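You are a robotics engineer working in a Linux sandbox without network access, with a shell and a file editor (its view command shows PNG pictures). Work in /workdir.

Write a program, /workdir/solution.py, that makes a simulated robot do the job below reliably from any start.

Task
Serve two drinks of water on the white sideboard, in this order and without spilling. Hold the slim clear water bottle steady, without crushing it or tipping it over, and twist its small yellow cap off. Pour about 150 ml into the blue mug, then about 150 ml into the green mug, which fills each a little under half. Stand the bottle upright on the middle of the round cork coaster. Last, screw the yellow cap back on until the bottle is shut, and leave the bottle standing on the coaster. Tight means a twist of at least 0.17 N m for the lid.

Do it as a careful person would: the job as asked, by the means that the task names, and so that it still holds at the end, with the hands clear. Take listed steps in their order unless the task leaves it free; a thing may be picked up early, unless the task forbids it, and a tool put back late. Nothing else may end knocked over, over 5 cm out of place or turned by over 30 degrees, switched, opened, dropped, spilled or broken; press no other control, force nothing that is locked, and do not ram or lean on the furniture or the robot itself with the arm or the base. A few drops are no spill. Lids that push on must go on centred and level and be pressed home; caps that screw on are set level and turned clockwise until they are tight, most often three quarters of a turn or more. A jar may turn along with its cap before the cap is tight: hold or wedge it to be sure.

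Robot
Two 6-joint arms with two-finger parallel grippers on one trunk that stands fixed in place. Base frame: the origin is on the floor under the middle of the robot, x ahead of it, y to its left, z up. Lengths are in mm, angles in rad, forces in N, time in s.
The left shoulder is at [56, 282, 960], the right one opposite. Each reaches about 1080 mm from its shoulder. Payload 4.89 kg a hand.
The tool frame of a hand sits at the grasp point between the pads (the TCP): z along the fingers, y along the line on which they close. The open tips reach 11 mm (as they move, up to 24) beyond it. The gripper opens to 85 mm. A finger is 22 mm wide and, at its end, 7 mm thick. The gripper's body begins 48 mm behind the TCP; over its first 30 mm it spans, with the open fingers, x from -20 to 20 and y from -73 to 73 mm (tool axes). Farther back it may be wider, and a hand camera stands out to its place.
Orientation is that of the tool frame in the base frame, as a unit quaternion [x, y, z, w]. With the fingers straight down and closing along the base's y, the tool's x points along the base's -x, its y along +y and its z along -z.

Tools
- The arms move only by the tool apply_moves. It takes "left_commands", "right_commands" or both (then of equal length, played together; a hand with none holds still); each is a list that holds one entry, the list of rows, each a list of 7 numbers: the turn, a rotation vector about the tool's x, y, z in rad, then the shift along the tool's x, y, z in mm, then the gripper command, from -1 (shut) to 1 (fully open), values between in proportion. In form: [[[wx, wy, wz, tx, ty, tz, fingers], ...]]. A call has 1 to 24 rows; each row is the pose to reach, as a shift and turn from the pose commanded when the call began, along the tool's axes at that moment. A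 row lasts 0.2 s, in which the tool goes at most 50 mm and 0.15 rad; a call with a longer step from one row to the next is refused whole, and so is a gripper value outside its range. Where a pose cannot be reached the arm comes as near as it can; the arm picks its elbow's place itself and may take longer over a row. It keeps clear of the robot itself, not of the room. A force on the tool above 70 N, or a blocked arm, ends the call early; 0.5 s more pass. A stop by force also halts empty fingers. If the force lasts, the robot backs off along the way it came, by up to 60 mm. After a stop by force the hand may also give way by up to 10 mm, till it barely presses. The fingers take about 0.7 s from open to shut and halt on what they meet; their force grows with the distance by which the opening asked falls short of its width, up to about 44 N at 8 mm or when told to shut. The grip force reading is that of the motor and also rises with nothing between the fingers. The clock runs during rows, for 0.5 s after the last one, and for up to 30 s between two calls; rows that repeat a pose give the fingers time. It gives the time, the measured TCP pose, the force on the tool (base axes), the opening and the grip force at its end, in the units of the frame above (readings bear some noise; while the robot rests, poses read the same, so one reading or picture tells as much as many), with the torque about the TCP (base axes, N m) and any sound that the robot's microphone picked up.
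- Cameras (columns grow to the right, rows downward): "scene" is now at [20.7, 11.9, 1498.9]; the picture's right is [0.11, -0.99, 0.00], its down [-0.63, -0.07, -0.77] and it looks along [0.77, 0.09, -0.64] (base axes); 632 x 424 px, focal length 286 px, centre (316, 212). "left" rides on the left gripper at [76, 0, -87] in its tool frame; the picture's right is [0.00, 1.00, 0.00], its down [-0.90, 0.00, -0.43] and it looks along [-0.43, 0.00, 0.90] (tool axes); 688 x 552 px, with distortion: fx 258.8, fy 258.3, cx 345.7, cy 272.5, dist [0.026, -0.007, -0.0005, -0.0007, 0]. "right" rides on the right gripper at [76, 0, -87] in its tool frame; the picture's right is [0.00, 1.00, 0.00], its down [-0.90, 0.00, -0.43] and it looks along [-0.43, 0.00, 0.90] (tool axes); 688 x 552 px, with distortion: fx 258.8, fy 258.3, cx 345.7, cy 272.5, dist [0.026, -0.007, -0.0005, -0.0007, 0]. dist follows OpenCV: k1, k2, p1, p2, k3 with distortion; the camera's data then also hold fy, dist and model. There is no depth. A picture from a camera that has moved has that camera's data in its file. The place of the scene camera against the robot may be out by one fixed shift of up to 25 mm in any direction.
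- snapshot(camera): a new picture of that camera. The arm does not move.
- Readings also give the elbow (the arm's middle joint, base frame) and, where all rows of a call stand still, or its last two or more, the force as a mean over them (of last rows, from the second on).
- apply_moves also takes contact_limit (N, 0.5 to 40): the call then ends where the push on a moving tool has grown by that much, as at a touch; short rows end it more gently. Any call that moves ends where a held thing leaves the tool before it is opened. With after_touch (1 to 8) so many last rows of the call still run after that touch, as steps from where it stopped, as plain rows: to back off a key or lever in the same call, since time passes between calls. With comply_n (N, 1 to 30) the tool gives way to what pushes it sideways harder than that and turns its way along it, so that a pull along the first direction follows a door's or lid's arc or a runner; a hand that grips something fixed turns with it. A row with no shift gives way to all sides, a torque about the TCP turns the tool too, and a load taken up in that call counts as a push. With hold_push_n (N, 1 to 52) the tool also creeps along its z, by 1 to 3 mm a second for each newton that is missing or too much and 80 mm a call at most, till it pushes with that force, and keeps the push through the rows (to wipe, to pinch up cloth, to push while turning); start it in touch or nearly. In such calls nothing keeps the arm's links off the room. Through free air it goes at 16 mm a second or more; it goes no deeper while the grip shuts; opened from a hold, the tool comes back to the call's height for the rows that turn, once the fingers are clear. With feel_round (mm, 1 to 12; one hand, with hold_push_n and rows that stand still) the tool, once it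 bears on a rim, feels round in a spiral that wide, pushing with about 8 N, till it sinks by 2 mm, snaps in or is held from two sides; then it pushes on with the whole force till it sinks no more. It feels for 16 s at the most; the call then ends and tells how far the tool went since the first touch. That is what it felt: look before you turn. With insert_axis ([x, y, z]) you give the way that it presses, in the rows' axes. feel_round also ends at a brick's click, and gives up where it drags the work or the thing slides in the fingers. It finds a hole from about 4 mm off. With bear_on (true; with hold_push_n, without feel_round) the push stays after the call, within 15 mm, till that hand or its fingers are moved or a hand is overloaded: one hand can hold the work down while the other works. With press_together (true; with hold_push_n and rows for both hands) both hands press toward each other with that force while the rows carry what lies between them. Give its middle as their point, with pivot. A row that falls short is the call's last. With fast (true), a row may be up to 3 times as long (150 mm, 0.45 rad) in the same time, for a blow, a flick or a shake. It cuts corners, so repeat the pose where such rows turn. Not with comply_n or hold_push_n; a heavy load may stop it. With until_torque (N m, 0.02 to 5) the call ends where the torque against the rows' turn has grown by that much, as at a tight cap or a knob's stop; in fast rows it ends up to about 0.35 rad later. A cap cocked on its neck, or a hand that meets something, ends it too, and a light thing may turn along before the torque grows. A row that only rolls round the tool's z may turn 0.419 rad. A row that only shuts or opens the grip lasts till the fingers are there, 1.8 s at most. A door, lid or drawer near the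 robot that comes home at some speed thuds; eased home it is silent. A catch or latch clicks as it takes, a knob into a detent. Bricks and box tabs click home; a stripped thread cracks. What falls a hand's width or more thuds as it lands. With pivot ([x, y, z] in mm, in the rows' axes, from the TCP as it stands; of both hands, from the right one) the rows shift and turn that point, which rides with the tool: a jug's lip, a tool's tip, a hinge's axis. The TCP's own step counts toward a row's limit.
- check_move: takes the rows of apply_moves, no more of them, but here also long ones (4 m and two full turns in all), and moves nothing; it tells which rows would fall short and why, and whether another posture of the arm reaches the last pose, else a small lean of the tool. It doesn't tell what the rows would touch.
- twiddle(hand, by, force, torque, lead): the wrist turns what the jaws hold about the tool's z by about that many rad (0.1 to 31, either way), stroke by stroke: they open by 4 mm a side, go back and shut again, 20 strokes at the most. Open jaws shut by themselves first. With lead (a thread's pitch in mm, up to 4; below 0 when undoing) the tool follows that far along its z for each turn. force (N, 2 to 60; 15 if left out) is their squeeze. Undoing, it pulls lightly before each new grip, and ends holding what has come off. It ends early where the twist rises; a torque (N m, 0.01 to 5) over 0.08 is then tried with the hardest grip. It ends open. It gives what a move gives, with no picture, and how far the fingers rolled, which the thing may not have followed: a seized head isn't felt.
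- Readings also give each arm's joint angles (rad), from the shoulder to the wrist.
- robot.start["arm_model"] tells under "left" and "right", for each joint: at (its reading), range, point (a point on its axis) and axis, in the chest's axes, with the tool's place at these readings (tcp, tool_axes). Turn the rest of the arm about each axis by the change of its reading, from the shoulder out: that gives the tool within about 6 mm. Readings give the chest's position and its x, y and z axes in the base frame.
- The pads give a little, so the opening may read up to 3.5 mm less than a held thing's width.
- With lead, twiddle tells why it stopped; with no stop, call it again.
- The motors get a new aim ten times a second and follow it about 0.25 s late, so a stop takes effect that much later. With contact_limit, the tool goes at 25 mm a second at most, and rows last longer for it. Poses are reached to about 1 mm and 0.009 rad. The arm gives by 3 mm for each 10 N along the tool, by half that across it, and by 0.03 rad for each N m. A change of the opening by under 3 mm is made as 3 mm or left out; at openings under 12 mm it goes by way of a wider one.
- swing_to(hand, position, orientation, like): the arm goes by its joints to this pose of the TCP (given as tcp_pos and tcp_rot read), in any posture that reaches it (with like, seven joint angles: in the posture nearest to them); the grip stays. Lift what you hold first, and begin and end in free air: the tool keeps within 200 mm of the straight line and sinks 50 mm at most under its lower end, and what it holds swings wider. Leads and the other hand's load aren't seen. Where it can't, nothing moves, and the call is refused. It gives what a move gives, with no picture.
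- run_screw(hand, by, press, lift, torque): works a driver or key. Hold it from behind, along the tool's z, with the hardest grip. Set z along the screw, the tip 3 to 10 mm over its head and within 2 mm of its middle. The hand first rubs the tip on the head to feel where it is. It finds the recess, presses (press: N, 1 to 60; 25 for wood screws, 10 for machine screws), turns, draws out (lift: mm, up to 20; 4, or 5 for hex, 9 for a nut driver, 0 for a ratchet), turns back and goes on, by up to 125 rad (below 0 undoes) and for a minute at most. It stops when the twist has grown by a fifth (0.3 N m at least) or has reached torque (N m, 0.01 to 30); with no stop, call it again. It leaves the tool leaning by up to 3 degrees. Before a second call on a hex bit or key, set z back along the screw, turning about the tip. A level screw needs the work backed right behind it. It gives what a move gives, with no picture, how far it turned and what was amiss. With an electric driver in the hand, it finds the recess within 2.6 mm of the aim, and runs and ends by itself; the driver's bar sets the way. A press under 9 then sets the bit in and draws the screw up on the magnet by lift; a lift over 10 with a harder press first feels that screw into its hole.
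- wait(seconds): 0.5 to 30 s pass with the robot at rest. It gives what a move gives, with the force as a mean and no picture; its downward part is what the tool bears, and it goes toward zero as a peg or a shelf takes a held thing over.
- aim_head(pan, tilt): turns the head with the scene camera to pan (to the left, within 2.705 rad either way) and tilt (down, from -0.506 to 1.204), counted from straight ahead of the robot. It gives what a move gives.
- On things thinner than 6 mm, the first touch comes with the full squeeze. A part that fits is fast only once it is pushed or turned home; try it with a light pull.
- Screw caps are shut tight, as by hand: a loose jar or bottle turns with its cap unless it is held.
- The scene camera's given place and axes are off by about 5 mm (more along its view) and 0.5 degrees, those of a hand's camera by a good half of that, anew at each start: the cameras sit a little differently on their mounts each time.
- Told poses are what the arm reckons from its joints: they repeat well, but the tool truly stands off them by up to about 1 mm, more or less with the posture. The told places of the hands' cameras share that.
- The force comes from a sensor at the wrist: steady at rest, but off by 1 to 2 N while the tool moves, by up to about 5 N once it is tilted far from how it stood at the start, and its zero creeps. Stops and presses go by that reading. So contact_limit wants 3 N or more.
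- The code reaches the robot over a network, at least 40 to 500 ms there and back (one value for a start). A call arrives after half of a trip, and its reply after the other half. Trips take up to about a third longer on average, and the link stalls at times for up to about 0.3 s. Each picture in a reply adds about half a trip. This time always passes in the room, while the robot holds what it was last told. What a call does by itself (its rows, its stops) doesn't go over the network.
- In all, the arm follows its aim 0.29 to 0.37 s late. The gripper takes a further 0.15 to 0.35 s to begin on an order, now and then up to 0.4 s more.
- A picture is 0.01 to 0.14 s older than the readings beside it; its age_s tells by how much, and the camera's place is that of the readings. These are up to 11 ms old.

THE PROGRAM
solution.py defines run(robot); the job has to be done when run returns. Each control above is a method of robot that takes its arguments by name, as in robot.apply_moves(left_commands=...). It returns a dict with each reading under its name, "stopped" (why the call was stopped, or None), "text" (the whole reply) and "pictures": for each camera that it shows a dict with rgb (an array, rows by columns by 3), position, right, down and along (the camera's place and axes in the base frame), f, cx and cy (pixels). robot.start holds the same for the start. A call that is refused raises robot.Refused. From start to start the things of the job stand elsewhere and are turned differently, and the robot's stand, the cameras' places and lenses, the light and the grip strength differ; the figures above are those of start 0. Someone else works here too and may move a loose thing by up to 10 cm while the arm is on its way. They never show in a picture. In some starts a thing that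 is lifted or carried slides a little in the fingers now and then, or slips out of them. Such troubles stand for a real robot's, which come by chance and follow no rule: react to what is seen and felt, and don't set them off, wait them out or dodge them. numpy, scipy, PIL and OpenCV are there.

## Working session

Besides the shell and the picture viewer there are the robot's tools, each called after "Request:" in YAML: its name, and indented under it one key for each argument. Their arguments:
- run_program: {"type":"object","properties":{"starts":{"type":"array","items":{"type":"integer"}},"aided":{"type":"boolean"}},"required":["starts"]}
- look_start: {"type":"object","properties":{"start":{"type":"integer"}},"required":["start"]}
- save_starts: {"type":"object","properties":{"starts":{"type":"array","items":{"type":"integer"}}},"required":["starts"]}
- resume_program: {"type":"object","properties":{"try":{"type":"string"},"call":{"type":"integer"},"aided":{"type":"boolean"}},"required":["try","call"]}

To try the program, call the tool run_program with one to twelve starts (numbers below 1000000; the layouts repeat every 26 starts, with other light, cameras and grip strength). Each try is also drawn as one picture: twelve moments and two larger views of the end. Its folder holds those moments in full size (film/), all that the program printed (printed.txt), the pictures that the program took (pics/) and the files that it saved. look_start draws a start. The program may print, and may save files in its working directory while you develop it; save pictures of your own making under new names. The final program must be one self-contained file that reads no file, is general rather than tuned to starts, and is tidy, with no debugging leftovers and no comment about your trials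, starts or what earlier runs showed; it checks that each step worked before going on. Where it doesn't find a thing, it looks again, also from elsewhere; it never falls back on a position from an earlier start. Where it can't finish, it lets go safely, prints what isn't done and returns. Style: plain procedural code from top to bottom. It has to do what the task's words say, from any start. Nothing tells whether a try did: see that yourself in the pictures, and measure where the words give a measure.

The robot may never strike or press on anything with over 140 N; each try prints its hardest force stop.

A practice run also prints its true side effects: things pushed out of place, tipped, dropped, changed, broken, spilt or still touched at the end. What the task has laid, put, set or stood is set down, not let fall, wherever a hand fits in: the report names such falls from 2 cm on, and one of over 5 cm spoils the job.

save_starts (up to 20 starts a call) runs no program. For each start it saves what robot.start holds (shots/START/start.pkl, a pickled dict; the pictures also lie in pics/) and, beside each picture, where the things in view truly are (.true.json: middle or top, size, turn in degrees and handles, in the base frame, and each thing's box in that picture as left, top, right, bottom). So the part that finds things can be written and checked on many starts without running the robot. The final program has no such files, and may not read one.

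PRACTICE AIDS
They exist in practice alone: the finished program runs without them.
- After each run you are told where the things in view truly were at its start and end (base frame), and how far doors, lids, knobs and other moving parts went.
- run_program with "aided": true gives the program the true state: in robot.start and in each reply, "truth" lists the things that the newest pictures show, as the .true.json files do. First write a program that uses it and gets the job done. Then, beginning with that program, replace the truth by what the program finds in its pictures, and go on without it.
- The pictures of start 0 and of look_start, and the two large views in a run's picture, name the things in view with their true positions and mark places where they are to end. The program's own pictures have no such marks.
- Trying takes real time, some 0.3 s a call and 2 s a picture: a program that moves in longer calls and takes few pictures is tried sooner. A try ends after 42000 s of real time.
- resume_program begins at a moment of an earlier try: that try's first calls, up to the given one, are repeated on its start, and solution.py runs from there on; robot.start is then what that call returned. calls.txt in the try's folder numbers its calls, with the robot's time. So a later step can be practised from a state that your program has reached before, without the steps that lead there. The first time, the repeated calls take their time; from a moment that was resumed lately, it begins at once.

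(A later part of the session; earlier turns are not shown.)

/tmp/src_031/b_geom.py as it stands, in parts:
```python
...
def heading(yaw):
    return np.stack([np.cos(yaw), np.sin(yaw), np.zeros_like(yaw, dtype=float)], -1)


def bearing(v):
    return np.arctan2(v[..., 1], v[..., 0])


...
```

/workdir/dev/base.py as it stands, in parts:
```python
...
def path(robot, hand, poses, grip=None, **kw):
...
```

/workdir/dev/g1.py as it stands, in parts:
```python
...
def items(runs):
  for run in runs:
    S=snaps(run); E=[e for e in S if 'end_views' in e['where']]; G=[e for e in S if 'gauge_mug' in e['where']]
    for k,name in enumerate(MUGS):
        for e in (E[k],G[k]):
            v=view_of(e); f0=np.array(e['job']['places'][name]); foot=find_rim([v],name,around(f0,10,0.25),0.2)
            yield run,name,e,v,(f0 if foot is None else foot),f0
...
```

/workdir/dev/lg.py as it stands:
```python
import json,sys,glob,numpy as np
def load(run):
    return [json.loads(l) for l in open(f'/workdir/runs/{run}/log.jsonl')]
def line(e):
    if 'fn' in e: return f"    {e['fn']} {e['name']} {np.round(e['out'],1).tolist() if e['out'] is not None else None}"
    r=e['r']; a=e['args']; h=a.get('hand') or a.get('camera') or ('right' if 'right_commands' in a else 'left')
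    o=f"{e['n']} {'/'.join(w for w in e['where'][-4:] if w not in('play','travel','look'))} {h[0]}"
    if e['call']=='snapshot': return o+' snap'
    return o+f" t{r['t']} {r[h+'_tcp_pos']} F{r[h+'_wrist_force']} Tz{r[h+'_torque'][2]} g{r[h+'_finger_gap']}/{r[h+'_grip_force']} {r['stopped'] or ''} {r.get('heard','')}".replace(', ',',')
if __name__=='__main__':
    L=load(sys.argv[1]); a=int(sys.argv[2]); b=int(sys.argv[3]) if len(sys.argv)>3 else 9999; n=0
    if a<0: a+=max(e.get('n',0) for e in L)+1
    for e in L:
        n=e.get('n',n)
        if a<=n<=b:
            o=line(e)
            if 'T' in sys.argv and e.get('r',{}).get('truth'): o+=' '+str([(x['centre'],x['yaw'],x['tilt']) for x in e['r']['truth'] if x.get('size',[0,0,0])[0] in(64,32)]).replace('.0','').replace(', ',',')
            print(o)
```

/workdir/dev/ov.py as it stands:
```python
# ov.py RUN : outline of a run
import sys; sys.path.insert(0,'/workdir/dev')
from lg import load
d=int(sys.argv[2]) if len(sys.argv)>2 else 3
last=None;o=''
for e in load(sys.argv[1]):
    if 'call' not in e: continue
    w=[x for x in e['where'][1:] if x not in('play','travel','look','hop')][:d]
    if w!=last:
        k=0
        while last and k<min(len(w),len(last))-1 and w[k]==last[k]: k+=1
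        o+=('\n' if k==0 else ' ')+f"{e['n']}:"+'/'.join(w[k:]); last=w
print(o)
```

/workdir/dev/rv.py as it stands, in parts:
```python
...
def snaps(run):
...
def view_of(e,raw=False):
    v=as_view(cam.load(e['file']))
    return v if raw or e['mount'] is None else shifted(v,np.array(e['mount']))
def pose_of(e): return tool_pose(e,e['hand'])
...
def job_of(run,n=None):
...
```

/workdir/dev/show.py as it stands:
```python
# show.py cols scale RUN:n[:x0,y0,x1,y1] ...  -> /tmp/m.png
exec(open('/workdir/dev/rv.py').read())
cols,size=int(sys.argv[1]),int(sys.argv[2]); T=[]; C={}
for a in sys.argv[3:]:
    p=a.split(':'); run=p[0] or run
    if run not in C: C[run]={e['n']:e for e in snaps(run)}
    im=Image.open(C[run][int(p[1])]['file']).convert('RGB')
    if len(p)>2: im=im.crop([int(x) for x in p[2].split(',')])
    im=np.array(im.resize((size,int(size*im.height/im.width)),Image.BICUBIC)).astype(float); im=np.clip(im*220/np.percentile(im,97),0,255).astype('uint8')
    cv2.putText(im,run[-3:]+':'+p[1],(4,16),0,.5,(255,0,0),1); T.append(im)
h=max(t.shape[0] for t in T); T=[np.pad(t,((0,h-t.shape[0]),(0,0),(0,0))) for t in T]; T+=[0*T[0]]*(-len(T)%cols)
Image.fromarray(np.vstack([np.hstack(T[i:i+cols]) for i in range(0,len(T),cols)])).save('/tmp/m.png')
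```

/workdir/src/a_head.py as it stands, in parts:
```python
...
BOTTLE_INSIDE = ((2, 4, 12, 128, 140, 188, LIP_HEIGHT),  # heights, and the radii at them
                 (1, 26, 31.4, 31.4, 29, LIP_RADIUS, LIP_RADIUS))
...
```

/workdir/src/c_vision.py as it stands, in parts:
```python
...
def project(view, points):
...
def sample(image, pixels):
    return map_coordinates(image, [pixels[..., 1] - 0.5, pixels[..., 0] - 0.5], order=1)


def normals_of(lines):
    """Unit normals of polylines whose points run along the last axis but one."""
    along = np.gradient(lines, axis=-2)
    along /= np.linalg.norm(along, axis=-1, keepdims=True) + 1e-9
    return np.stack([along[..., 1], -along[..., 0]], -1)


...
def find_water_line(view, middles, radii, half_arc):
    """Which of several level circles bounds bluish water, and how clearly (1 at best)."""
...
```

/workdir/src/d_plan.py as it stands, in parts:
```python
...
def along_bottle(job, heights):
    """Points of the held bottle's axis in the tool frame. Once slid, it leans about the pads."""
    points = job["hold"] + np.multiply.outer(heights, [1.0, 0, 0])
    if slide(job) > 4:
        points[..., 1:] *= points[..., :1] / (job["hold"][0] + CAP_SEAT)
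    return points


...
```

Request:
run_program:
  starts: [234,235,236,238,241,243,244,245,249,250,252,253]

```text
start 234: the program ran to its end; ended at 332 s after 156 calls; force stops 0; side effects: none; picture: runs/032_start234/film.png
truly, at the start (base frame, mm): still water bottle middle [723.0, 71.0, 924.0], turned 88.0 degrees; mug middle [912.0, 233.0, 865.0], turned -156.0 degrees; mug middle [925.0, -143.0, 865.0], turned 79.0 degrees; coaster middle [751.0, -55.0, 821.0], turned -15.0 degrees; lid middle [723.0, 71.0, 1028.0], turned 88.0 degrees
truly, at the end (base frame, mm): still water bottle middle [748.0, -55.0, 930.0], turned 80.0 degrees; mug middle [912.0, 233.0, 865.0], turned -156.0 degrees; mug middle [925.0, -143.0, 865.0], turned 79.0 degrees; coaster middle [751.0, -55.0, 821.0], turned -15.0 degrees; lid middle [748.0, -55.0, 1034.0], turned 121.0 degrees
truly, parts that move: spray bottle trigger turns from 0 (shut) to 20 (open) degrees: -0 at the start, -0 to -0 on the way, -0 at the end; top sideboard drawer slides from 0 (shut) to 338 (open) mm: 0 at the start, 0 to 0 on the way, 0 at the end
The blue mug holds about 156 ml.
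The green mug holds about 146 ml.

start 235: the program ran to its end; ended at 338 s after 173 calls; force stops 0; side effects: none; picture: runs/032_start235/film.png
truly, at the start (base frame, mm): still water bottle middle [603.0, 347.0, 932.0], turned 160.0 degrees; mug middle [639.0, 191.0, 873.0], turned 35.0 degrees; mug middle [818.0, 80.0, 873.0], turned -125.0 degrees; coaster middle [685.0, -148.0, 828.0], turned -13.0 degrees; lid middle [603.0, 347.0, 1035.0], turned 160.0 degrees
truly, at the end (base frame, mm): still water bottle middle [683.0, -155.0, 938.0], turned 99.0 degrees; mug middle [639.0, 191.0, 873.0], turned 35.0 degrees; mug middle [818.0, 80.0, 873.0], turned -125.0 degrees; coaster middle [686.0, -149.0, 828.0], turned -13.0 degrees; lid middle [683.0, -155.0, 1041.0], turned -170.0 degrees; water jug middle [817.0, -581.0, 930.0], turned -83.0 degrees; spray bottle trigger middle [931.0, 94.0, 1050.0], turned to -0.0 degrees (shut 0.0, open 20.0)
truly, parts that move: spray bottle trigger turns from 0 (shut) to 20 (open) degrees: -0 at the start, -0 to -0 on the way, -0 at the end; top sideboard drawer slides from 0 (shut) to 338 (open) mm: 0 at the start, 0 to 0 on the way, 0 at the end
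The blue mug holds about 158 ml.
The green mug holds about 137 ml.

start 236: the program ran to its end; ended at 327 s after 166 calls; force stops 0; side effects: none; picture: runs/032_start236/film.png
truly, at the start (base frame, mm): still water bottle middle [903.0, 265.0, 934.0], turned -147.0 degrees; mug middle [1020.0, 174.0, 875.0], turned -68.0 degrees; mug middle [771.0, -20.0, 875.0], turned -31.0 degrees; coaster middle [839.0, -270.0, 830.0], turned -100.0 degrees
truly, at the end (base frame, mm): still water bottle middle [842.0, -273.0, 940.0], turned -177.0 degrees; mug middle [1020.0, 174.0, 875.0], turned -68.0 degrees; mug middle [771.0, -20.0, 875.0], turned -31.0 degrees; coaster middle [839.0, -270.0, 830.0], turned -100.0 degrees; water jug middle [881.0, -635.0, 932.0], turned -89.0 degrees
truly, parts that move: spray bottle trigger turns from 0 (shut) to 20 (open) degrees: -0 at the start, -0 to -0 on the way, -0 at the end; top sideboard drawer slides from 0 (shut) to 338 (open) mm: 0 at the start, 0 to 0 on the way, 0 at the end
The blue mug holds about 152 ml.
The green mug holds about 149 ml.

start 238: the program ran to its end; ended at 379 s after 197 calls; force stops 0; side effects: none; picture: runs/032_start238/film.png
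truly, at the start (base frame, mm): still water bottle middle [687.0, 302.0, 930.0], turned -112.0 degrees; mug middle [863.0, 37.0, 871.0], turned -144.0 degrees; mug middle [951.0, 237.0, 871.0], turned 83.0 degrees; coaster middle [797.0, -117.0, 826.0], turned 143.0 degrees; lid middle [687.0, 302.0, 1033.0], turned -112.0 degrees
truly, at the end (base frame, mm): still water bottle middle [798.0, -118.0, 936.0], turned -142.0 degrees; mug middle [863.0, 37.0, 871.0], turned -144.0 degrees; mug middle [951.0, 237.0, 871.0], turned 83.0 degrees; coaster middle [797.0, -118.0, 826.0], turned 144.0 degrees; lid middle [798.0, -118.0, 1039.0], turned -107.0 degrees
truly, parts that move: spray bottle trigger turns from 0 (shut) to 20 (open) degrees: -0 at the start, -0 to -0 on the way, -0 at the end; top sideboard drawer slides from 0 (shut) to 338 (open) mm: 0 at the start, 0 to 0 on the way, 0 at the end
The blue mug holds about 154 ml.
The green mug holds about 147 ml.

start 241: the program ran to its end; ended at 418 s after 208 calls; force stops 0; side effects: none; picture: runs/032_start241/film.png
truly, at the start (base frame, mm): still water bottle middle [867.0, 362.0, 923.0], turned -63.0 degrees; mug middle [993.0, 221.0, 864.0], turned 72.0 degrees; mug middle [753.0, 162.0, 864.0], turned 21.0 degrees; coaster middle [816.0, -171.0, 820.0], turned 42.0 degrees
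truly, at the end (base frame, mm): still water bottle middle [818.0, -174.0, 929.0], turned -84.0 degrees; mug middle [993.0, 221.0, 864.0], turned 72.0 degrees; mug middle [753.0, 162.0, 864.0], turned 21.0 degrees; coaster middle [816.0, -172.0, 820.0], turned 42.0 degrees
truly, parts that move: spray bottle trigger turns from 0 (shut) to 20 (open) degrees: -0 at the start, -0 to -0 on the way, -0 at the end; top sideboard drawer slides from 0 (shut) to 338 (open) mm: 0 at the start, 0 to 0 on the way, 0 at the end
The blue mug holds about 152 ml.
The green mug holds about 151 ml.

start 243: the program ran to its end; ended at 365 s after 193 calls; force stops 0; side effects: none; picture: runs/032_start243/film.png
truly, at the start (base frame, mm): still water bottle middle [730.0, 211.0, 928.0], turned 161.0 degrees; mug middle [962.0, -18.0, 869.0], turned 5.0 degrees; mug middle [807.0, -90.0, 869.0], turned 9.0 degrees; coaster middle [656.0, -409.0, 824.0], turned -156.0 degrees; lid middle [730.0, 211.0, 1031.0], turned 161.0 degrees
truly, at the end (base frame, mm): still water bottle middle [819.0, -34.0, 928.0], turned 109.0 degrees; mug middle [962.0, -18.0, 869.0], turned 5.0 degrees; mug middle [804.0, -95.0, 869.0], turned 10.0 degrees; coaster middle [656.0, -409.0, 824.0], turned -156.0 degrees
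truly, parts that move: spray bottle trigger turns from 0 (shut) to 20 (open) degrees: -0 at the start, -0 to -0 on the way, -0 at the end; top sideboard drawer slides from 0 (shut) to 338 (open) mm: 0 at the start, 0 to 0 on the way, 0 at the end
The blue mug holds about 148 ml.
at 99 ['aim_at_mug', 'carry', 'travel'] Trouble: the left hand fell short
at 101 ['stand_nearby', 'set_bottle_down', 'measure_hold'] Trouble: the bottle has slipped in the fingers
at 104 ['aim_at_mug', 'hold_firmly', 'measure_hold'] Trouble: the bottle has slipped in the fingers
at 119 ['hold_firmly', 'take_bottle', 'reach_round_bottle'] Trouble: there is no room for the hand beside the bottle
at 129 ['hold_firmly', 'take_bottle', 'reach_round_bottle'] Trouble: there is no room for the hand beside the bottle
at 139 ['hold_firmly', 'take_bottle', 'reach_round_bottle'] Trouble: there is no room for the hand beside the bottle
at 149 ['hold_firmly', 'take_bottle', 'reach_round_bottle'] Trouble: there is no room for the hand beside the bottle
at 159 ['hold_firmly', 'take_bottle', 'reach_round_bottle'] Trouble: there is no room for the hand beside the bottle
at 169 ['hold_firmly', 'take_bottle', 'reach_round_bottle'] Trouble: there is no room for the hand beside the bottle
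at 179 ['hold_firmly', 'take_bottle', 'reach_round_bottle'] Trouble: there is no room for the hand beside the bottle
at 189 ['hold_firmly', 'take_bottle', 'reach_round_bottle'] Trouble: there is no room for the hand beside the bottle
Not done: fill the green mug, stand the bottle on the coaster, screw the cap on, leave the bottle on the coaster

start 244: the program ran to its end; ended at 323 s after 161 calls; force stops 0; side effects: none; picture: runs/032_start244/film.png
truly, at the start (base frame, mm): still water bottle middle [973.0, 284.0, 931.0], turned 49.0 degrees; mug middle [965.0, 139.0, 872.0], turned -155.0 degrees; mug middle [693.0, -1.0, 872.0], turned 109.0 degrees; coaster middle [774.0, -261.0, 827.0], turned 82.0 degrees
truly, at the end (base frame, mm): still water bottle middle [772.0, -261.0, 937.0], turned 39.0 degrees; mug middle [965.0, 139.0, 872.0], turned -155.0 degrees; mug middle [693.0, -1.0, 872.0], turned 109.0 degrees; coaster middle [774.0, -262.0, 827.0], turned 82.0 degrees; water jug middle [812.0, -667.0, 929.0], turned -91.0 degrees; flask cup middle [941.0, -669.0, 1056.0], turned -91.0 degrees; lid middle [772.0, -261.0, 1040.0], turned 128.0 degrees
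truly, parts that move: spray bottle trigger turns from 0 (shut) to 20 (open) degrees: -0 at the start, -0 to -0 on the way, -0 at the end; top sideboard drawer slides from 0 (shut) to 338 (open) mm: 0 at the start, 0 to 0 on the way, 0 at the end
The blue mug holds about 151 ml.
The green mug holds about 146 ml.

start 245: the program ran to its end; ended at 322 s after 165 calls; force stops 0; side effects: none; picture: runs/032_start245/film.png
truly, at the start (base frame, mm): still water bottle middle [799.0, 325.0, 922.0], turned 59.0 degrees; mug middle [971.0, 262.0, 863.0], turned -42.0 degrees; mug middle [765.0, -20.0, 863.0], turned -98.0 degrees; coaster middle [729.0, -249.0, 819.0], turned -136.0 degrees; lid middle [799.0, 325.0, 1026.0], turned 59.0 degrees
truly, at the end (base frame, mm): still water bottle middle [731.0, -248.0, 928.0], turned 22.0 degrees; mug middle [971.0, 262.0, 863.0], turned -42.0 degrees; mug middle [765.0, -20.0, 863.0], turned -98.0 degrees; coaster middle [729.0, -250.0, 819.0], turned -136.0 degrees; water jug middle [781.0, -558.0, 921.0], turned -88.0 degrees; lid middle [731.0, -248.0, 1032.0], turned 91.0 degrees; flask cup middle [982.0, -618.0, 1048.0], turned -88.0 degrees
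truly, parts that move: spray bottle trigger turns from 0 (shut) to 20 (open) degrees: -0 at the start, -0 to -0 on the way, -0 at the end; top sideboard drawer slides from 0 (shut) to 338 (open) mm: 0 at the start, 0 to 0 on the way, 0 at the end
The blue mug holds about 158 ml.
The green mug holds about 145 ml.

start 249: the program ran to its end; ended at 399 s after 164 calls; force stops 0; side effects: none; picture: runs/032_start249/film.png
truly, at the start (base frame, mm): still water bottle middle [893.0, 354.0, 917.0], turned -5.0 degrees; mug middle [744.0, 26.0, 858.0], turned 5.0 degrees; mug middle [872.0, -118.0, 858.0], turned 2.0 degrees; coaster middle [798.0, -251.0, 813.0], turned 115.0 degrees
truly, at the end (base frame, mm): still water bottle middle [796.0, -250.0, 923.0], turned -40.0 degrees; mug middle [744.0, 26.0, 858.0], turned 5.0 degrees; mug middle [872.0, -118.0, 858.0], turned 2.0 degrees; coaster middle [798.0, -251.0, 813.0], turned 115.0 degrees; water jug middle [851.0, -582.0, 915.0], turned -85.0 degrees; lid middle [796.0, -250.0, 1026.0], turned 69.0 degrees
truly, parts that move: spray bottle trigger turns from 0 (shut) to 20 (open) degrees: -0 at the start, -0 to -0 on the way, -0 at the end; top sideboard drawer slides from 0 (shut) to 338 (open) mm: 0 at the start, 0 to 0 on the way, 0 at the end
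The blue mug holds about 146 ml.
The green mug holds about 148 ml.

start 250: the program ran to its end; ended at 387 s after 175 calls; force stops 0; side effects: none; picture: runs/032_start250/film.png
truly, at the start (base frame, mm): still water bottle middle [747.0, 296.0, 932.0], turned 118.0 degrees; mug middle [865.0, 138.0, 873.0], turned 144.0 degrees; mug middle [731.0, 15.0, 873.0], turned 100.0 degrees; coaster middle [744.0, -178.0, 828.0], turned 132.0 degrees; lid middle [747.0, 296.0, 1035.0], turned 118.0 degrees
truly, at the end (base frame, mm): still water bottle middle [743.0, -178.0, 938.0], turned 97.0 degrees; mug middle [865.0, 138.0, 873.0], turned 144.0 degrees; mug middle [731.0, 15.0, 873.0], turned 100.0 degrees; coaster middle [744.0, -179.0, 828.0], turned 132.0 degrees; lid middle [743.0, -178.0, 1041.0], turned 136.0 degrees; water jug middle [830.0, -632.0, 930.0], turned -89.0 degrees
truly, parts that move: spray bottle trigger turns from 0 (shut) to 20 (open) degrees: -0 at the start, -0 to -0 on the way, -0 at the end; top sideboard drawer slides from 0 (shut) to 338 (open) mm: 0 at the start, 0 to 0 on the way, 0 at the end
The blue mug holds about 153 ml.
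The green mug holds about 148 ml.

start 252: the program ran to its end; ended at 390 s after 184 calls; force stops 0; side effects: none; picture: runs/032_start252/film.png
truly, at the start (base frame, mm): still water bottle middle [634.0, 149.0, 918.0], turned -43.0 degrees; mug middle [675.0, -48.0, 859.0], turned -32.0 degrees; mug middle [848.0, 35.0, 859.0], turned 66.0 degrees; coaster middle [760.0, -197.0, 815.0], turned 166.0 degrees; lid middle [634.0, 149.0, 1022.0], turned -43.0 degrees
truly, at the end (base frame, mm): still water bottle middle [761.0, -197.0, 924.0], turned -26.0 degrees; mug middle [675.0, -48.0, 859.0], turned -32.0 degrees; mug middle [848.0, 35.0, 859.0], turned 66.0 degrees; coaster middle [760.0, -198.0, 815.0], turned 166.0 degrees; water jug middle [701.0, -704.0, 917.0], turned -93.0 degrees; sugar bowl lid middle [725.0, -545.0, 848.0], turned -3.0 degrees; sugar bowl middle [725.0, -545.0, 844.0], turned -3.0 degrees; teapot lid middle [875.0, -467.0, 941.0], turned -93.0 degrees; lid middle [761.0, -197.0, 1028.0], turned -15.0 degrees; flask cup middle [898.0, -767.0, 1044.0], turned -93.0 degrees
truly, parts that move: spray bottle trigger turns from 0 (shut) to 20 (open) degrees: -0 at the start, -0 to -0 on the way, -0 at the end; top sideboard drawer slides from 0 (shut) to 338 (open) mm: 0 at the start, 0 to 0 on the way, 0 at the end
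The blue mug holds about 152 ml.
The green mug holds about 147 ml.

start 253: the program ran to its end; ended at 412 s after 197 calls; force stops 0; side effects: none; picture: runs/032_start253/film.png
truly, at the start (base frame, mm): still water bottle middle [720.0, 110.0, 921.0], turned 64.0 degrees; mug middle [875.0, 56.0, 862.0], turned -123.0 degrees; mug middle [856.0, -193.0, 862.0], turned 88.0 degrees; coaster middle [721.0, -91.0, 817.0], turned 102.0 degrees; lid middle [720.0, 110.0, 1024.0], turned 64.0 degrees
truly, at the end (base frame, mm): still water bottle middle [724.0, -93.0, 927.0], turned 67.0 degrees; mug middle [875.0, 56.0, 862.0], turned -123.0 degrees; mug middle [856.0, -193.0, 862.0], turned 88.0 degrees; coaster middle [721.0, -91.0, 817.0], turned 102.0 degrees; lid middle [724.0, -93.0, 1030.0], turned 92.0 degrees; teapot lid middle [896.0, -487.0, 943.0], turned -97.0 degrees; sugar bowl lid middle [741.0, -556.0, 851.0], turned -7.0 degrees; sugar bowl middle [741.0, -556.0, 847.0], turned -7.0 degrees
truly, parts that move: spray bottle trigger turns from 0 (shut) to 20 (open) degrees: -0 at the start, -0 to -0 on the way, -0 at the end; top sideboard drawer slides from 0 (shut) to 338 (open) mm: 0 at the start, 0 to 0 on the way, 0 at the end; kettle lid turns from 0 (shut) to 82 (open) degrees: -0 at the start, -0 to -0 on the way, -0 at the end
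The blue mug holds about 237 ml.
The green mug holds about 155 ml.
```

```bash
cd /workdir; python3 dev/ov.py 032_start253 | sed -n 6p | cut -c1-700; python3 dev/gm.py 032_start253 032_start235 | head; dev/l 032_start243 93 112 | cut -c1-170
```

```text
65:pour/aim_at_mug/look_again 67:hold_firmly 68:carry 71:look_again 73:aim_at_mug 74:aim_at_mug/measure_hold 75:tip_out/tilt_bottle 76:tip_out 77:tip_out/tilt_bottle 78:gauge_mug/water_in_mug 80:tilt_bottle 81:aim_at_mug/look_again 83:hold_firmly 103:carry 108:look_again 110:aim_at_mug 111:aim_at_mug/measure_hold 112:tip_out/tilt_bottle 113:tip_out 114:tip_out/tilt_bottle 115:gauge_mug/water_in_mug 117:tilt_bottle
032_start253 79 blue mug 236.0 0.99 [-117.3   -0.3   -6.6] left 166
032_start253 116 green mug 154.0 0.99 [-112.5    0.1   -1.2] left 16
032_start235 88 blue mug 159.0 0.98 [-113.    -0.3    1.6] left 261
032_start235 104 green mug 136.0 0.99 [-112.6    0.1    1.8] left 111
93 grip_afresh/grip_bottle/set_fingers l t197.9 [884.9,77.1,933.4] F[-3.4,0.1,0.2] Tz0.22 g59.7/9.4  
94 aim_at_mug/hold_firmly/grip_afresh/grip_bottle l t199.3 [884.9,77.1,933.4] F[-3.3,0.3,0.0] Tz0.18 g59.7/9.0  
95 grip_afresh/grip_bottle/measure_hold l snap
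    find ['open bottle'] [1.6, -0.8, -111.4]
    plan_pour ['green mug'] [-0.5, 1.0]
96 rest/hop r t201.8 [579.6,-342.6,1241.3] F[0.1,-0.7,0.4] Tz0.08 g85.1/0.0  
97 aim_at_mug/carry l t203.5 [884.7,76.8,961.2] F[-3.6,-0.3,-3.1] Tz0.19 g59.1/9.3  
98 aim_at_mug/carry/measure_hold l snap
    find ['open bottle'] [0.2, -0.2, -111.6]
99 aim_at_mug/carry l t206.8 [833.9,-13.9,958.4] F[-4.2,-1.5,26.7] Tz0.28 g63.4/28.1  
    free_spot [] [831.6, 8.8, 821.7]
100 carry_over/carry l t209.8 [831.9,9.4,948.1] F[0.4,-2.1,18.2] Tz0.41 g60.1/16.6  
101 stand_nearby/set_bottle_down/measure_hold l snap
    find ['open bottle'] None
    find ['open bottle'] None
    find ['open bottle'] None
102 pour/aim_at_mug/look_again l snap
103 pour/aim_at_mug/look_again r snap
    find ['blue mug'] [949.5, -17.0, 821.7]
    find ['coaster'] [655.5, -409.6, 821.7]
    find ['green mug'] [790.6, -92.2, 821.7]
104 aim_at_mug/hold_firmly/measure_hold l snap
    find ['open bottle'] None
    find ['open bottle'] None
    find ['open bottle'] None
    free_spot [] [831.6, 8.8, 821.7]
105 carry_over/carry l t213.4 [831.5,9.2,948.1] F[-0.8,-2.1,7.1] Tz0.41 g60.1/15.7  
106 stand_nearby/set_bottle_down/measure_hold l snap
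    find ['open bottle'] [15.8, -20.1, -130.0]
107 set_bottle_down/settle l t216.5 [814.0,-32.6,952.3] F[-1.4,-1.2,-3.3] Tz0.23 g58.7/9.3  
108 set_bottle_down/settle l t217.9 [815.0,-32.9,957.5] F[-2.3,-1.6,-3.8] Tz0.36 g58.7/9.9  
109 stand_nearby/set_bottle_down/lower_to_touch l t221.8 [815.7,-32.8,950.0] F[-0.6,-1.7,-3.1] Tz0.32 g58.7/10.1 STOP 16  force 
110 stand_nearby/set_bottle_down l t224.5 [801.8,-8.8,950.7] F[0.4,-2.4,-0.5] Tz0.41 g58.7/9.7  
111 free_bottle_hand/release_bottle/set_fingers l t226.5 [801.6,-8.8,949.9] F[-2.0,-2.3,-3.3] Tz0.4 g85.1/0.0  
112 free_bottle_hand/release_bottle l t228.6 [766.0,51.1,949.8] F[-1.8,-2.1,-3.6] Tz0.34 g85.1/0.1  
```

```bash
cd /workdir && cat > dev/gb.py <<'E'
# gb.py FROMRUN: bottle gauge profile for each run
exec(open('/workdir/dev/rv.py').read())
for run in sorted(os.listdir('/workdir/runs')):
    if run<sys.argv[1] or not os.path.exists(f'/workdir/runs/{run}/log.jsonl'): continue
    for e in snaps(run):
        if 'water_in_bottle' in e['where']:
            job=job_of(run,e['n']+1); v=view_of(e); p,A=pose_of(e); h=np.arange(0.125,185,.25); r=np.interp(h,*BOTTLE_INSIDE); am=np.cumsum(np.pi*r**2)/4000; k=am>300
            mid=p+along_bottle(job,h)@A.T; b,c=find_water_line(v,mid[k],r[k]-1,np.pi); k2=k&(abs(h-h[k][b])>5); b2,c2=find_water_line(v,mid[k2],r[k2]-1,np.pi)
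            print(run[-3:],e['n'],'%.0f %.2f, %.0f %.2f'%(am[k][b],c,am[k2][b2],c2),end=' | ')
E
python3 dev/gb.py 025 | cut -c1-2000; dev/l 032_start253 20 40 | grep -B3 water_in | cut -c1-100
```

```text
188 27 411 0.72, 310 0.23 | 188 63 411 0.62, 310 0.31 | 194 32 410 0.64, 306 0.25 | 194 62 411 0.72, 314 0.22 | 194 82 410 0.69, 310 0.26 | 194 102 412 0.69, 341 0.26 | 194 122 411 0.70, 312 0.22 | 194 142 410 0.70, 310 0.26 | 195 26 411 0.76, 313 0.19 | 207 25 413 0.71, 313 0.30 | 194 35 412 0.63, 313 0.29 | 199 29 412 0.81, 316 0.10 | 202 27 411 0.51, 311 0.23 | 207 27 413 0.73, 314 0.28 | 207 51 413 0.71, 315 0.25 | 194 35 413 0.67, 316 0.27 | 199 29 411 0.78, 311 0.08 | 202 27 411 0.55, 313 0.24 | 207 27 413 0.70, 315 0.28 | 211 27 412 0.66, 312 0.29 | 213 29 411 0.77, 308 0.23 | 214 29 411 0.78, 312 0.23 | 216 27 413 0.86, 313 0.32 | 220 35 413 0.65, 318 0.30 | 221 33 411 0.75, 316 0.27 | 222 27 411 0.74, 334 0.24 | 225 27 411 0.66, 313 0.18 | 230 27 410 0.90, 306 0.25 | 231 27 410 0.89, 308 0.36 | 232 27 411 0.67, 463 0.34 | 233 27 411 0.80, 309 0.31 | 234 27 411 0.81, 462 0.27 | 235 29 411 0.77, 313 0.31 | 236 29 411 0.73, 313 0.31 | 238 29 411 0.84, 308 0.18 | 241 27 411 0.74, 309 0.20 | 243 27 412 0.92, 312 0.25 | 244 27 411 0.80, 308 0.17 | 245 29 411 0.39, 312 0.30 | 245 49 410 0.51, 463 0.42 | 249 27 413 0.82, 314 0.20 | 250 29 413 0.73, 317 0.32 | 252 30 410 0.78, 310 0.21 | 253 29 316 0.52, 423 0.38 | 
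27 open_bottle/hold_for_opening/take_bottle/grip_bottle l t52.0 [719.9,109.9,927.2] F[-2.2,5.0,9.1] 
28 take_bottle/grip_bottle/measure_hold l snap
    find ['shut bottle'] [1.1, -0.1, -113.1]
29 hold_for_opening/water_in_bottle/measure_hold l snap
    find ['shut bottle'] [1.1, -0.1, -113.1]
    water_in_bottle [] 316.5
```

```bash
cd /workdir && dev/l 032_start253 19 28 | grep -v find | cut -c1-130; python3 dev/show.py 4 340 032_start253:29:244,200,444,470 :22:244,200,444,470 032_start245:29:244,200,444,470 :49:244,200,444,470 && echo ok
```

```text
19 reach_round_bottle/centre_on_bottle l t40.0 [720.5,109.5,925.8] F[-1.1,4.7,8.4] Tz-0.56 g85.2/0.0  
20 take_bottle/reach_round_bottle/centre_on_bottle l snap
21 reach_round_bottle/centre_on_bottle l t42.0 [719.4,109.8,927.0] F[-1.0,5.1,8.5] Tz-0.62 g85.2/0.0  
22 take_bottle/grip_bottle/set_fingers l t43.9 [719.5,109.8,926.9] F[-0.8,5.0,8.5] Tz-0.63 g66.3/0.0  
23 open_bottle/hold_for_opening/take_bottle/grip_bottle l t45.3 [719.5,109.8,926.9] F[-0.9,5.0,8.4] Tz-0.61 g66.3/0.1  
24 take_bottle/grip_bottle/set_fingers l t47.2 [719.2,110.0,927.1] F[-1.6,5.8,9.0] Tz-0.64 g59.2/8.6  
25 open_bottle/hold_for_opening/take_bottle/grip_bottle l t48.7 [719.2,110.0,927.1] F[-1.8,5.4,9.2] Tz-0.58 g59.2/7.9  
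26 take_bottle/grip_bottle/set_fingers l t50.6 [719.8,109.9,927.2] F[-2.0,5.1,9.1] Tz-0.61 g57.4/17.3  
27 open_bottle/hold_for_opening/take_bottle/grip_bottle l t52.0 [719.9,109.9,927.2] F[-2.2,5.0,9.1] Tz-0.58 g57.4/17.3  
28 take_bottle/grip_bottle/measure_hold l snapTraceback (most recent call last):
  File "/workdir/dev/show.py", line 7, in <module>
    im=Image.open(C[run][int(p[1])]['file']).convert('RGB')
                  ~~~~~~^^^^^^^^^^^
KeyError: 22
```

```bash
cd /workdir && python3 dev/show.py 4 340 032_start253:29:244,200,444,470 :20:244,200,444,470 032_start245:29:244,200,444,470 :49:244,200,444,470 && echo ok
```

```text
ok
```

View /tmp/m.png

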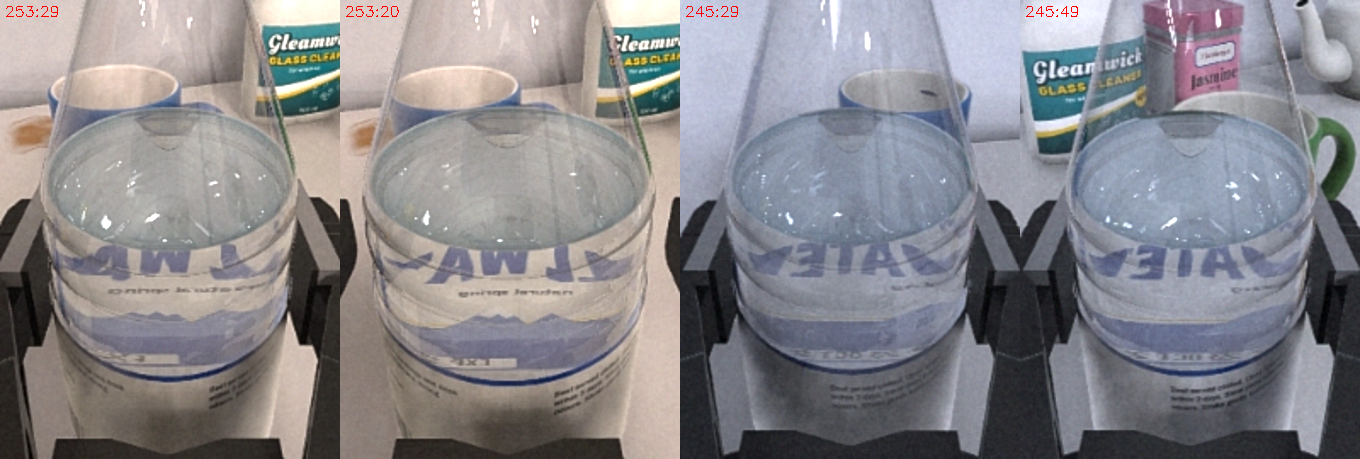

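```bash
cd /workdir && cat > /tmp/c.py <<'E'
exec(open('/workdir/dev/rv.py').read())
D=[]
for run in sorted(os.listdir('/workdir/runs')):
    if run<'025' or not os.path.exists(f'/workdir/runs/{run}/log.jsonl'): continue
    for e in snaps(run):
        if 'water_in_bottle' in e['where']:
            job=job_of(run,e['n']+1); v=view_of(e); p,A=pose_of(e); h=np.arange(0.125,185,.25); r=np.interp(h,*BOTTLE_INSIDE); am=np.cumsum(np.pi*r**2)/4000; k=am>300
            mid=(p+along_bottle(job,h)@A.T)[k]
            an=bearing(mid[0]-v['position'])+np.linspace(-np.pi,np.pi,90); P=project(v,mid[:,None]+np.multiply.outer(r[k]-1,heading(an))); N=normals_of(P)
            L=np.log(v['rgb']+.02)
            D.append((run[-3:],am[k],{s:np.stack([sample(L[...,c],P+s*N) for c in range(3)],-1) for s in (-3,-2,2,3,6)}))
pickle.dump(D,open('/tmp/gb.pkl','wb'))
E
python3 /tmp/c.py; cat > /tmp/a.py <<'E'
import pickle,numpy as np
np.set_printoptions(precision=2,suppress=True,linewidth=200)
D=pickle.load(open('/tmp/gb.pkl','rb'))
for s in (2,3,6,-2):
    C=np.array([np.median(np.diff(S[s][abs(am-411).argmin()]),axis=0) for _,am,S in D]); print(s,C.mean(0),C.std(0),C.min(0),C.max(0))
def like(x,c,s): return np.exp(-((np.diff(x)-c)**2).sum(-1)/(2*s*s))
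M={'old':lambda S:np.tanh(((S[2]-S[-2])@[-1,0,1])/.05),'g/r':lambda S:np.tanh(((S[2]-S[-2])@[-1,1,0])/.04),
 'cy':lambda S:np.tanh(((S[2]-S[-2])@[-1,2,-1])/.03),'cy2':lambda S:np.tanh(((S[2]-S[-2])@[-1,1.6,-.6])/.03)}
for c in ((.17,.08),(.2,.1),(.25,.1)):
  for s in (.05,.1):
    M[f'dist{c}{s}']=lambda S,c=c,s=s:np.tanh((np.linalg.norm(np.diff(S[-2])-c,axis=-1)-np.linalg.norm(np.diff(S[2])-c,axis=-1))/s*2)
    M[f'like{c}{s}']=lambda S,c=c,s=s:like(S[2],c,s+.03)-like(S[-2],c,s+.03)
for k,f in M.items():
    R=[]
    for run,am,S in D:
        c=f(S).mean(1); t=abs(am-411)<14; R.append((c[t].max(),c[~t].max(),am[t][c[t].argmax()]))
    R=np.array(R); print(k,'true min %.2f med %.2f false max %.2f, min margin %.2f'%(R[:,0].min(),np.median(R[:,0]),R[:,1].max(),(R[:,0]-R[:,1]).min()),R[:,2].min().round(),R[:,2].max().round())
E
python3 /tmp/a.py | head -30
```

```text
2 [0.08 0.02] [0.01 0.02] [ 0.03 -0.02] [0.11 0.07]
3 [0.07 0.02] [0.02 0.02] [ 0.02 -0.02] [0.11 0.07]
6 [0.06 0.02] [0.02 0.02] [ 0.01 -0.02] [0.09 0.06]
-2 [ 0.02 -0.  ] [0.01 0.01] [-0.01 -0.02] [0.04 0.03]
old true min 0.38 med 0.72 false max 0.52, min margin -0.14 410.0 423.0
g/r true min 0.33 med 0.74 false max 0.39, min margin -0.03 409.0 413.0
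cy true min -0.04 med 0.70 false max 0.45, min margin -0.37 399.0 413.0
cy2 true min 0.17 med 0.75 false max 0.42, min margin -0.16 410.0 413.0
dist(0.17, 0.08)0.05 true min 0.57 med 0.84 false max 0.49, min margin 0.12 410.0 413.0
like(0.17, 0.08)0.05 true min 0.12 med 0.22 false max 0.12, min margin 0.07 409.0 413.0
dist(0.17, 0.08)0.1 true min 0.43 med 0.66 false max 0.38, min margin 0.10 410.0 413.0
like(0.17, 0.08)0.1 true min 0.13 med 0.22 false max 0.15, min margin 0.04 409.0 413.0
dist(0.2, 0.1)0.05 true min 0.49 med 0.83 false max 0.53, min margin -0.04 410.0 413.0
like(0.2, 0.1)0.05 true min 0.05 med 0.12 false max 0.10, min margin 0.00 409.0 418.0
dist(0.2, 0.1)0.1 true min 0.39 med 0.66 false max 0.40, min margin -0.01 410.0 414.0
like(0.2, 0.1)0.1 true min 0.11 med 0.19 false max 0.14, min margin 0.02 409.0 418.0
dist(0.25, 0.1)0.05 true min 0.50 med 0.84 false max 0.53, min margin -0.03 410.0 413.0
like(0.25, 0.1)0.05 true min 0.01 med 0.04 false max 0.08, min margin -0.04 409.0 425.0
dist(0.25, 0.1)0.1 true min 0.40 med 0.68 false max 0.40, min margin 0.00 410.0 413.0
like(0.25, 0.1)0.1 true min 0.08 med 0.15 false max 0.12, min margin 0.01 409.0 418.0
```

```bash
cd /workdir; wc -l src/*; ls runs | tail -30
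```

```text
  115 src/a_head.py
   47 src/b_geom.py
  272 src/c_vision.py
  340 src/d_plan.py
  147 src/e_move.py
  133 src/f_look.py
  165 src/g_bottle.py
   87 src/h_pour.py
  308 src/i_cap.py
   85 src/j_main.py
 1699 total
027_start199
027_start202
027_start207
028_start199
029_start199
030_start199
031_start211
031_start213
031_start214
031_start216
031_start220
031_start221
031_start222
031_start225
031_start230
031_start231
031_start232
031_start233
032_start234
032_start235
032_start236
032_start238
032_start241
032_start243
032_start244
032_start245
032_start249
032_start250
032_start252
032_start253
```

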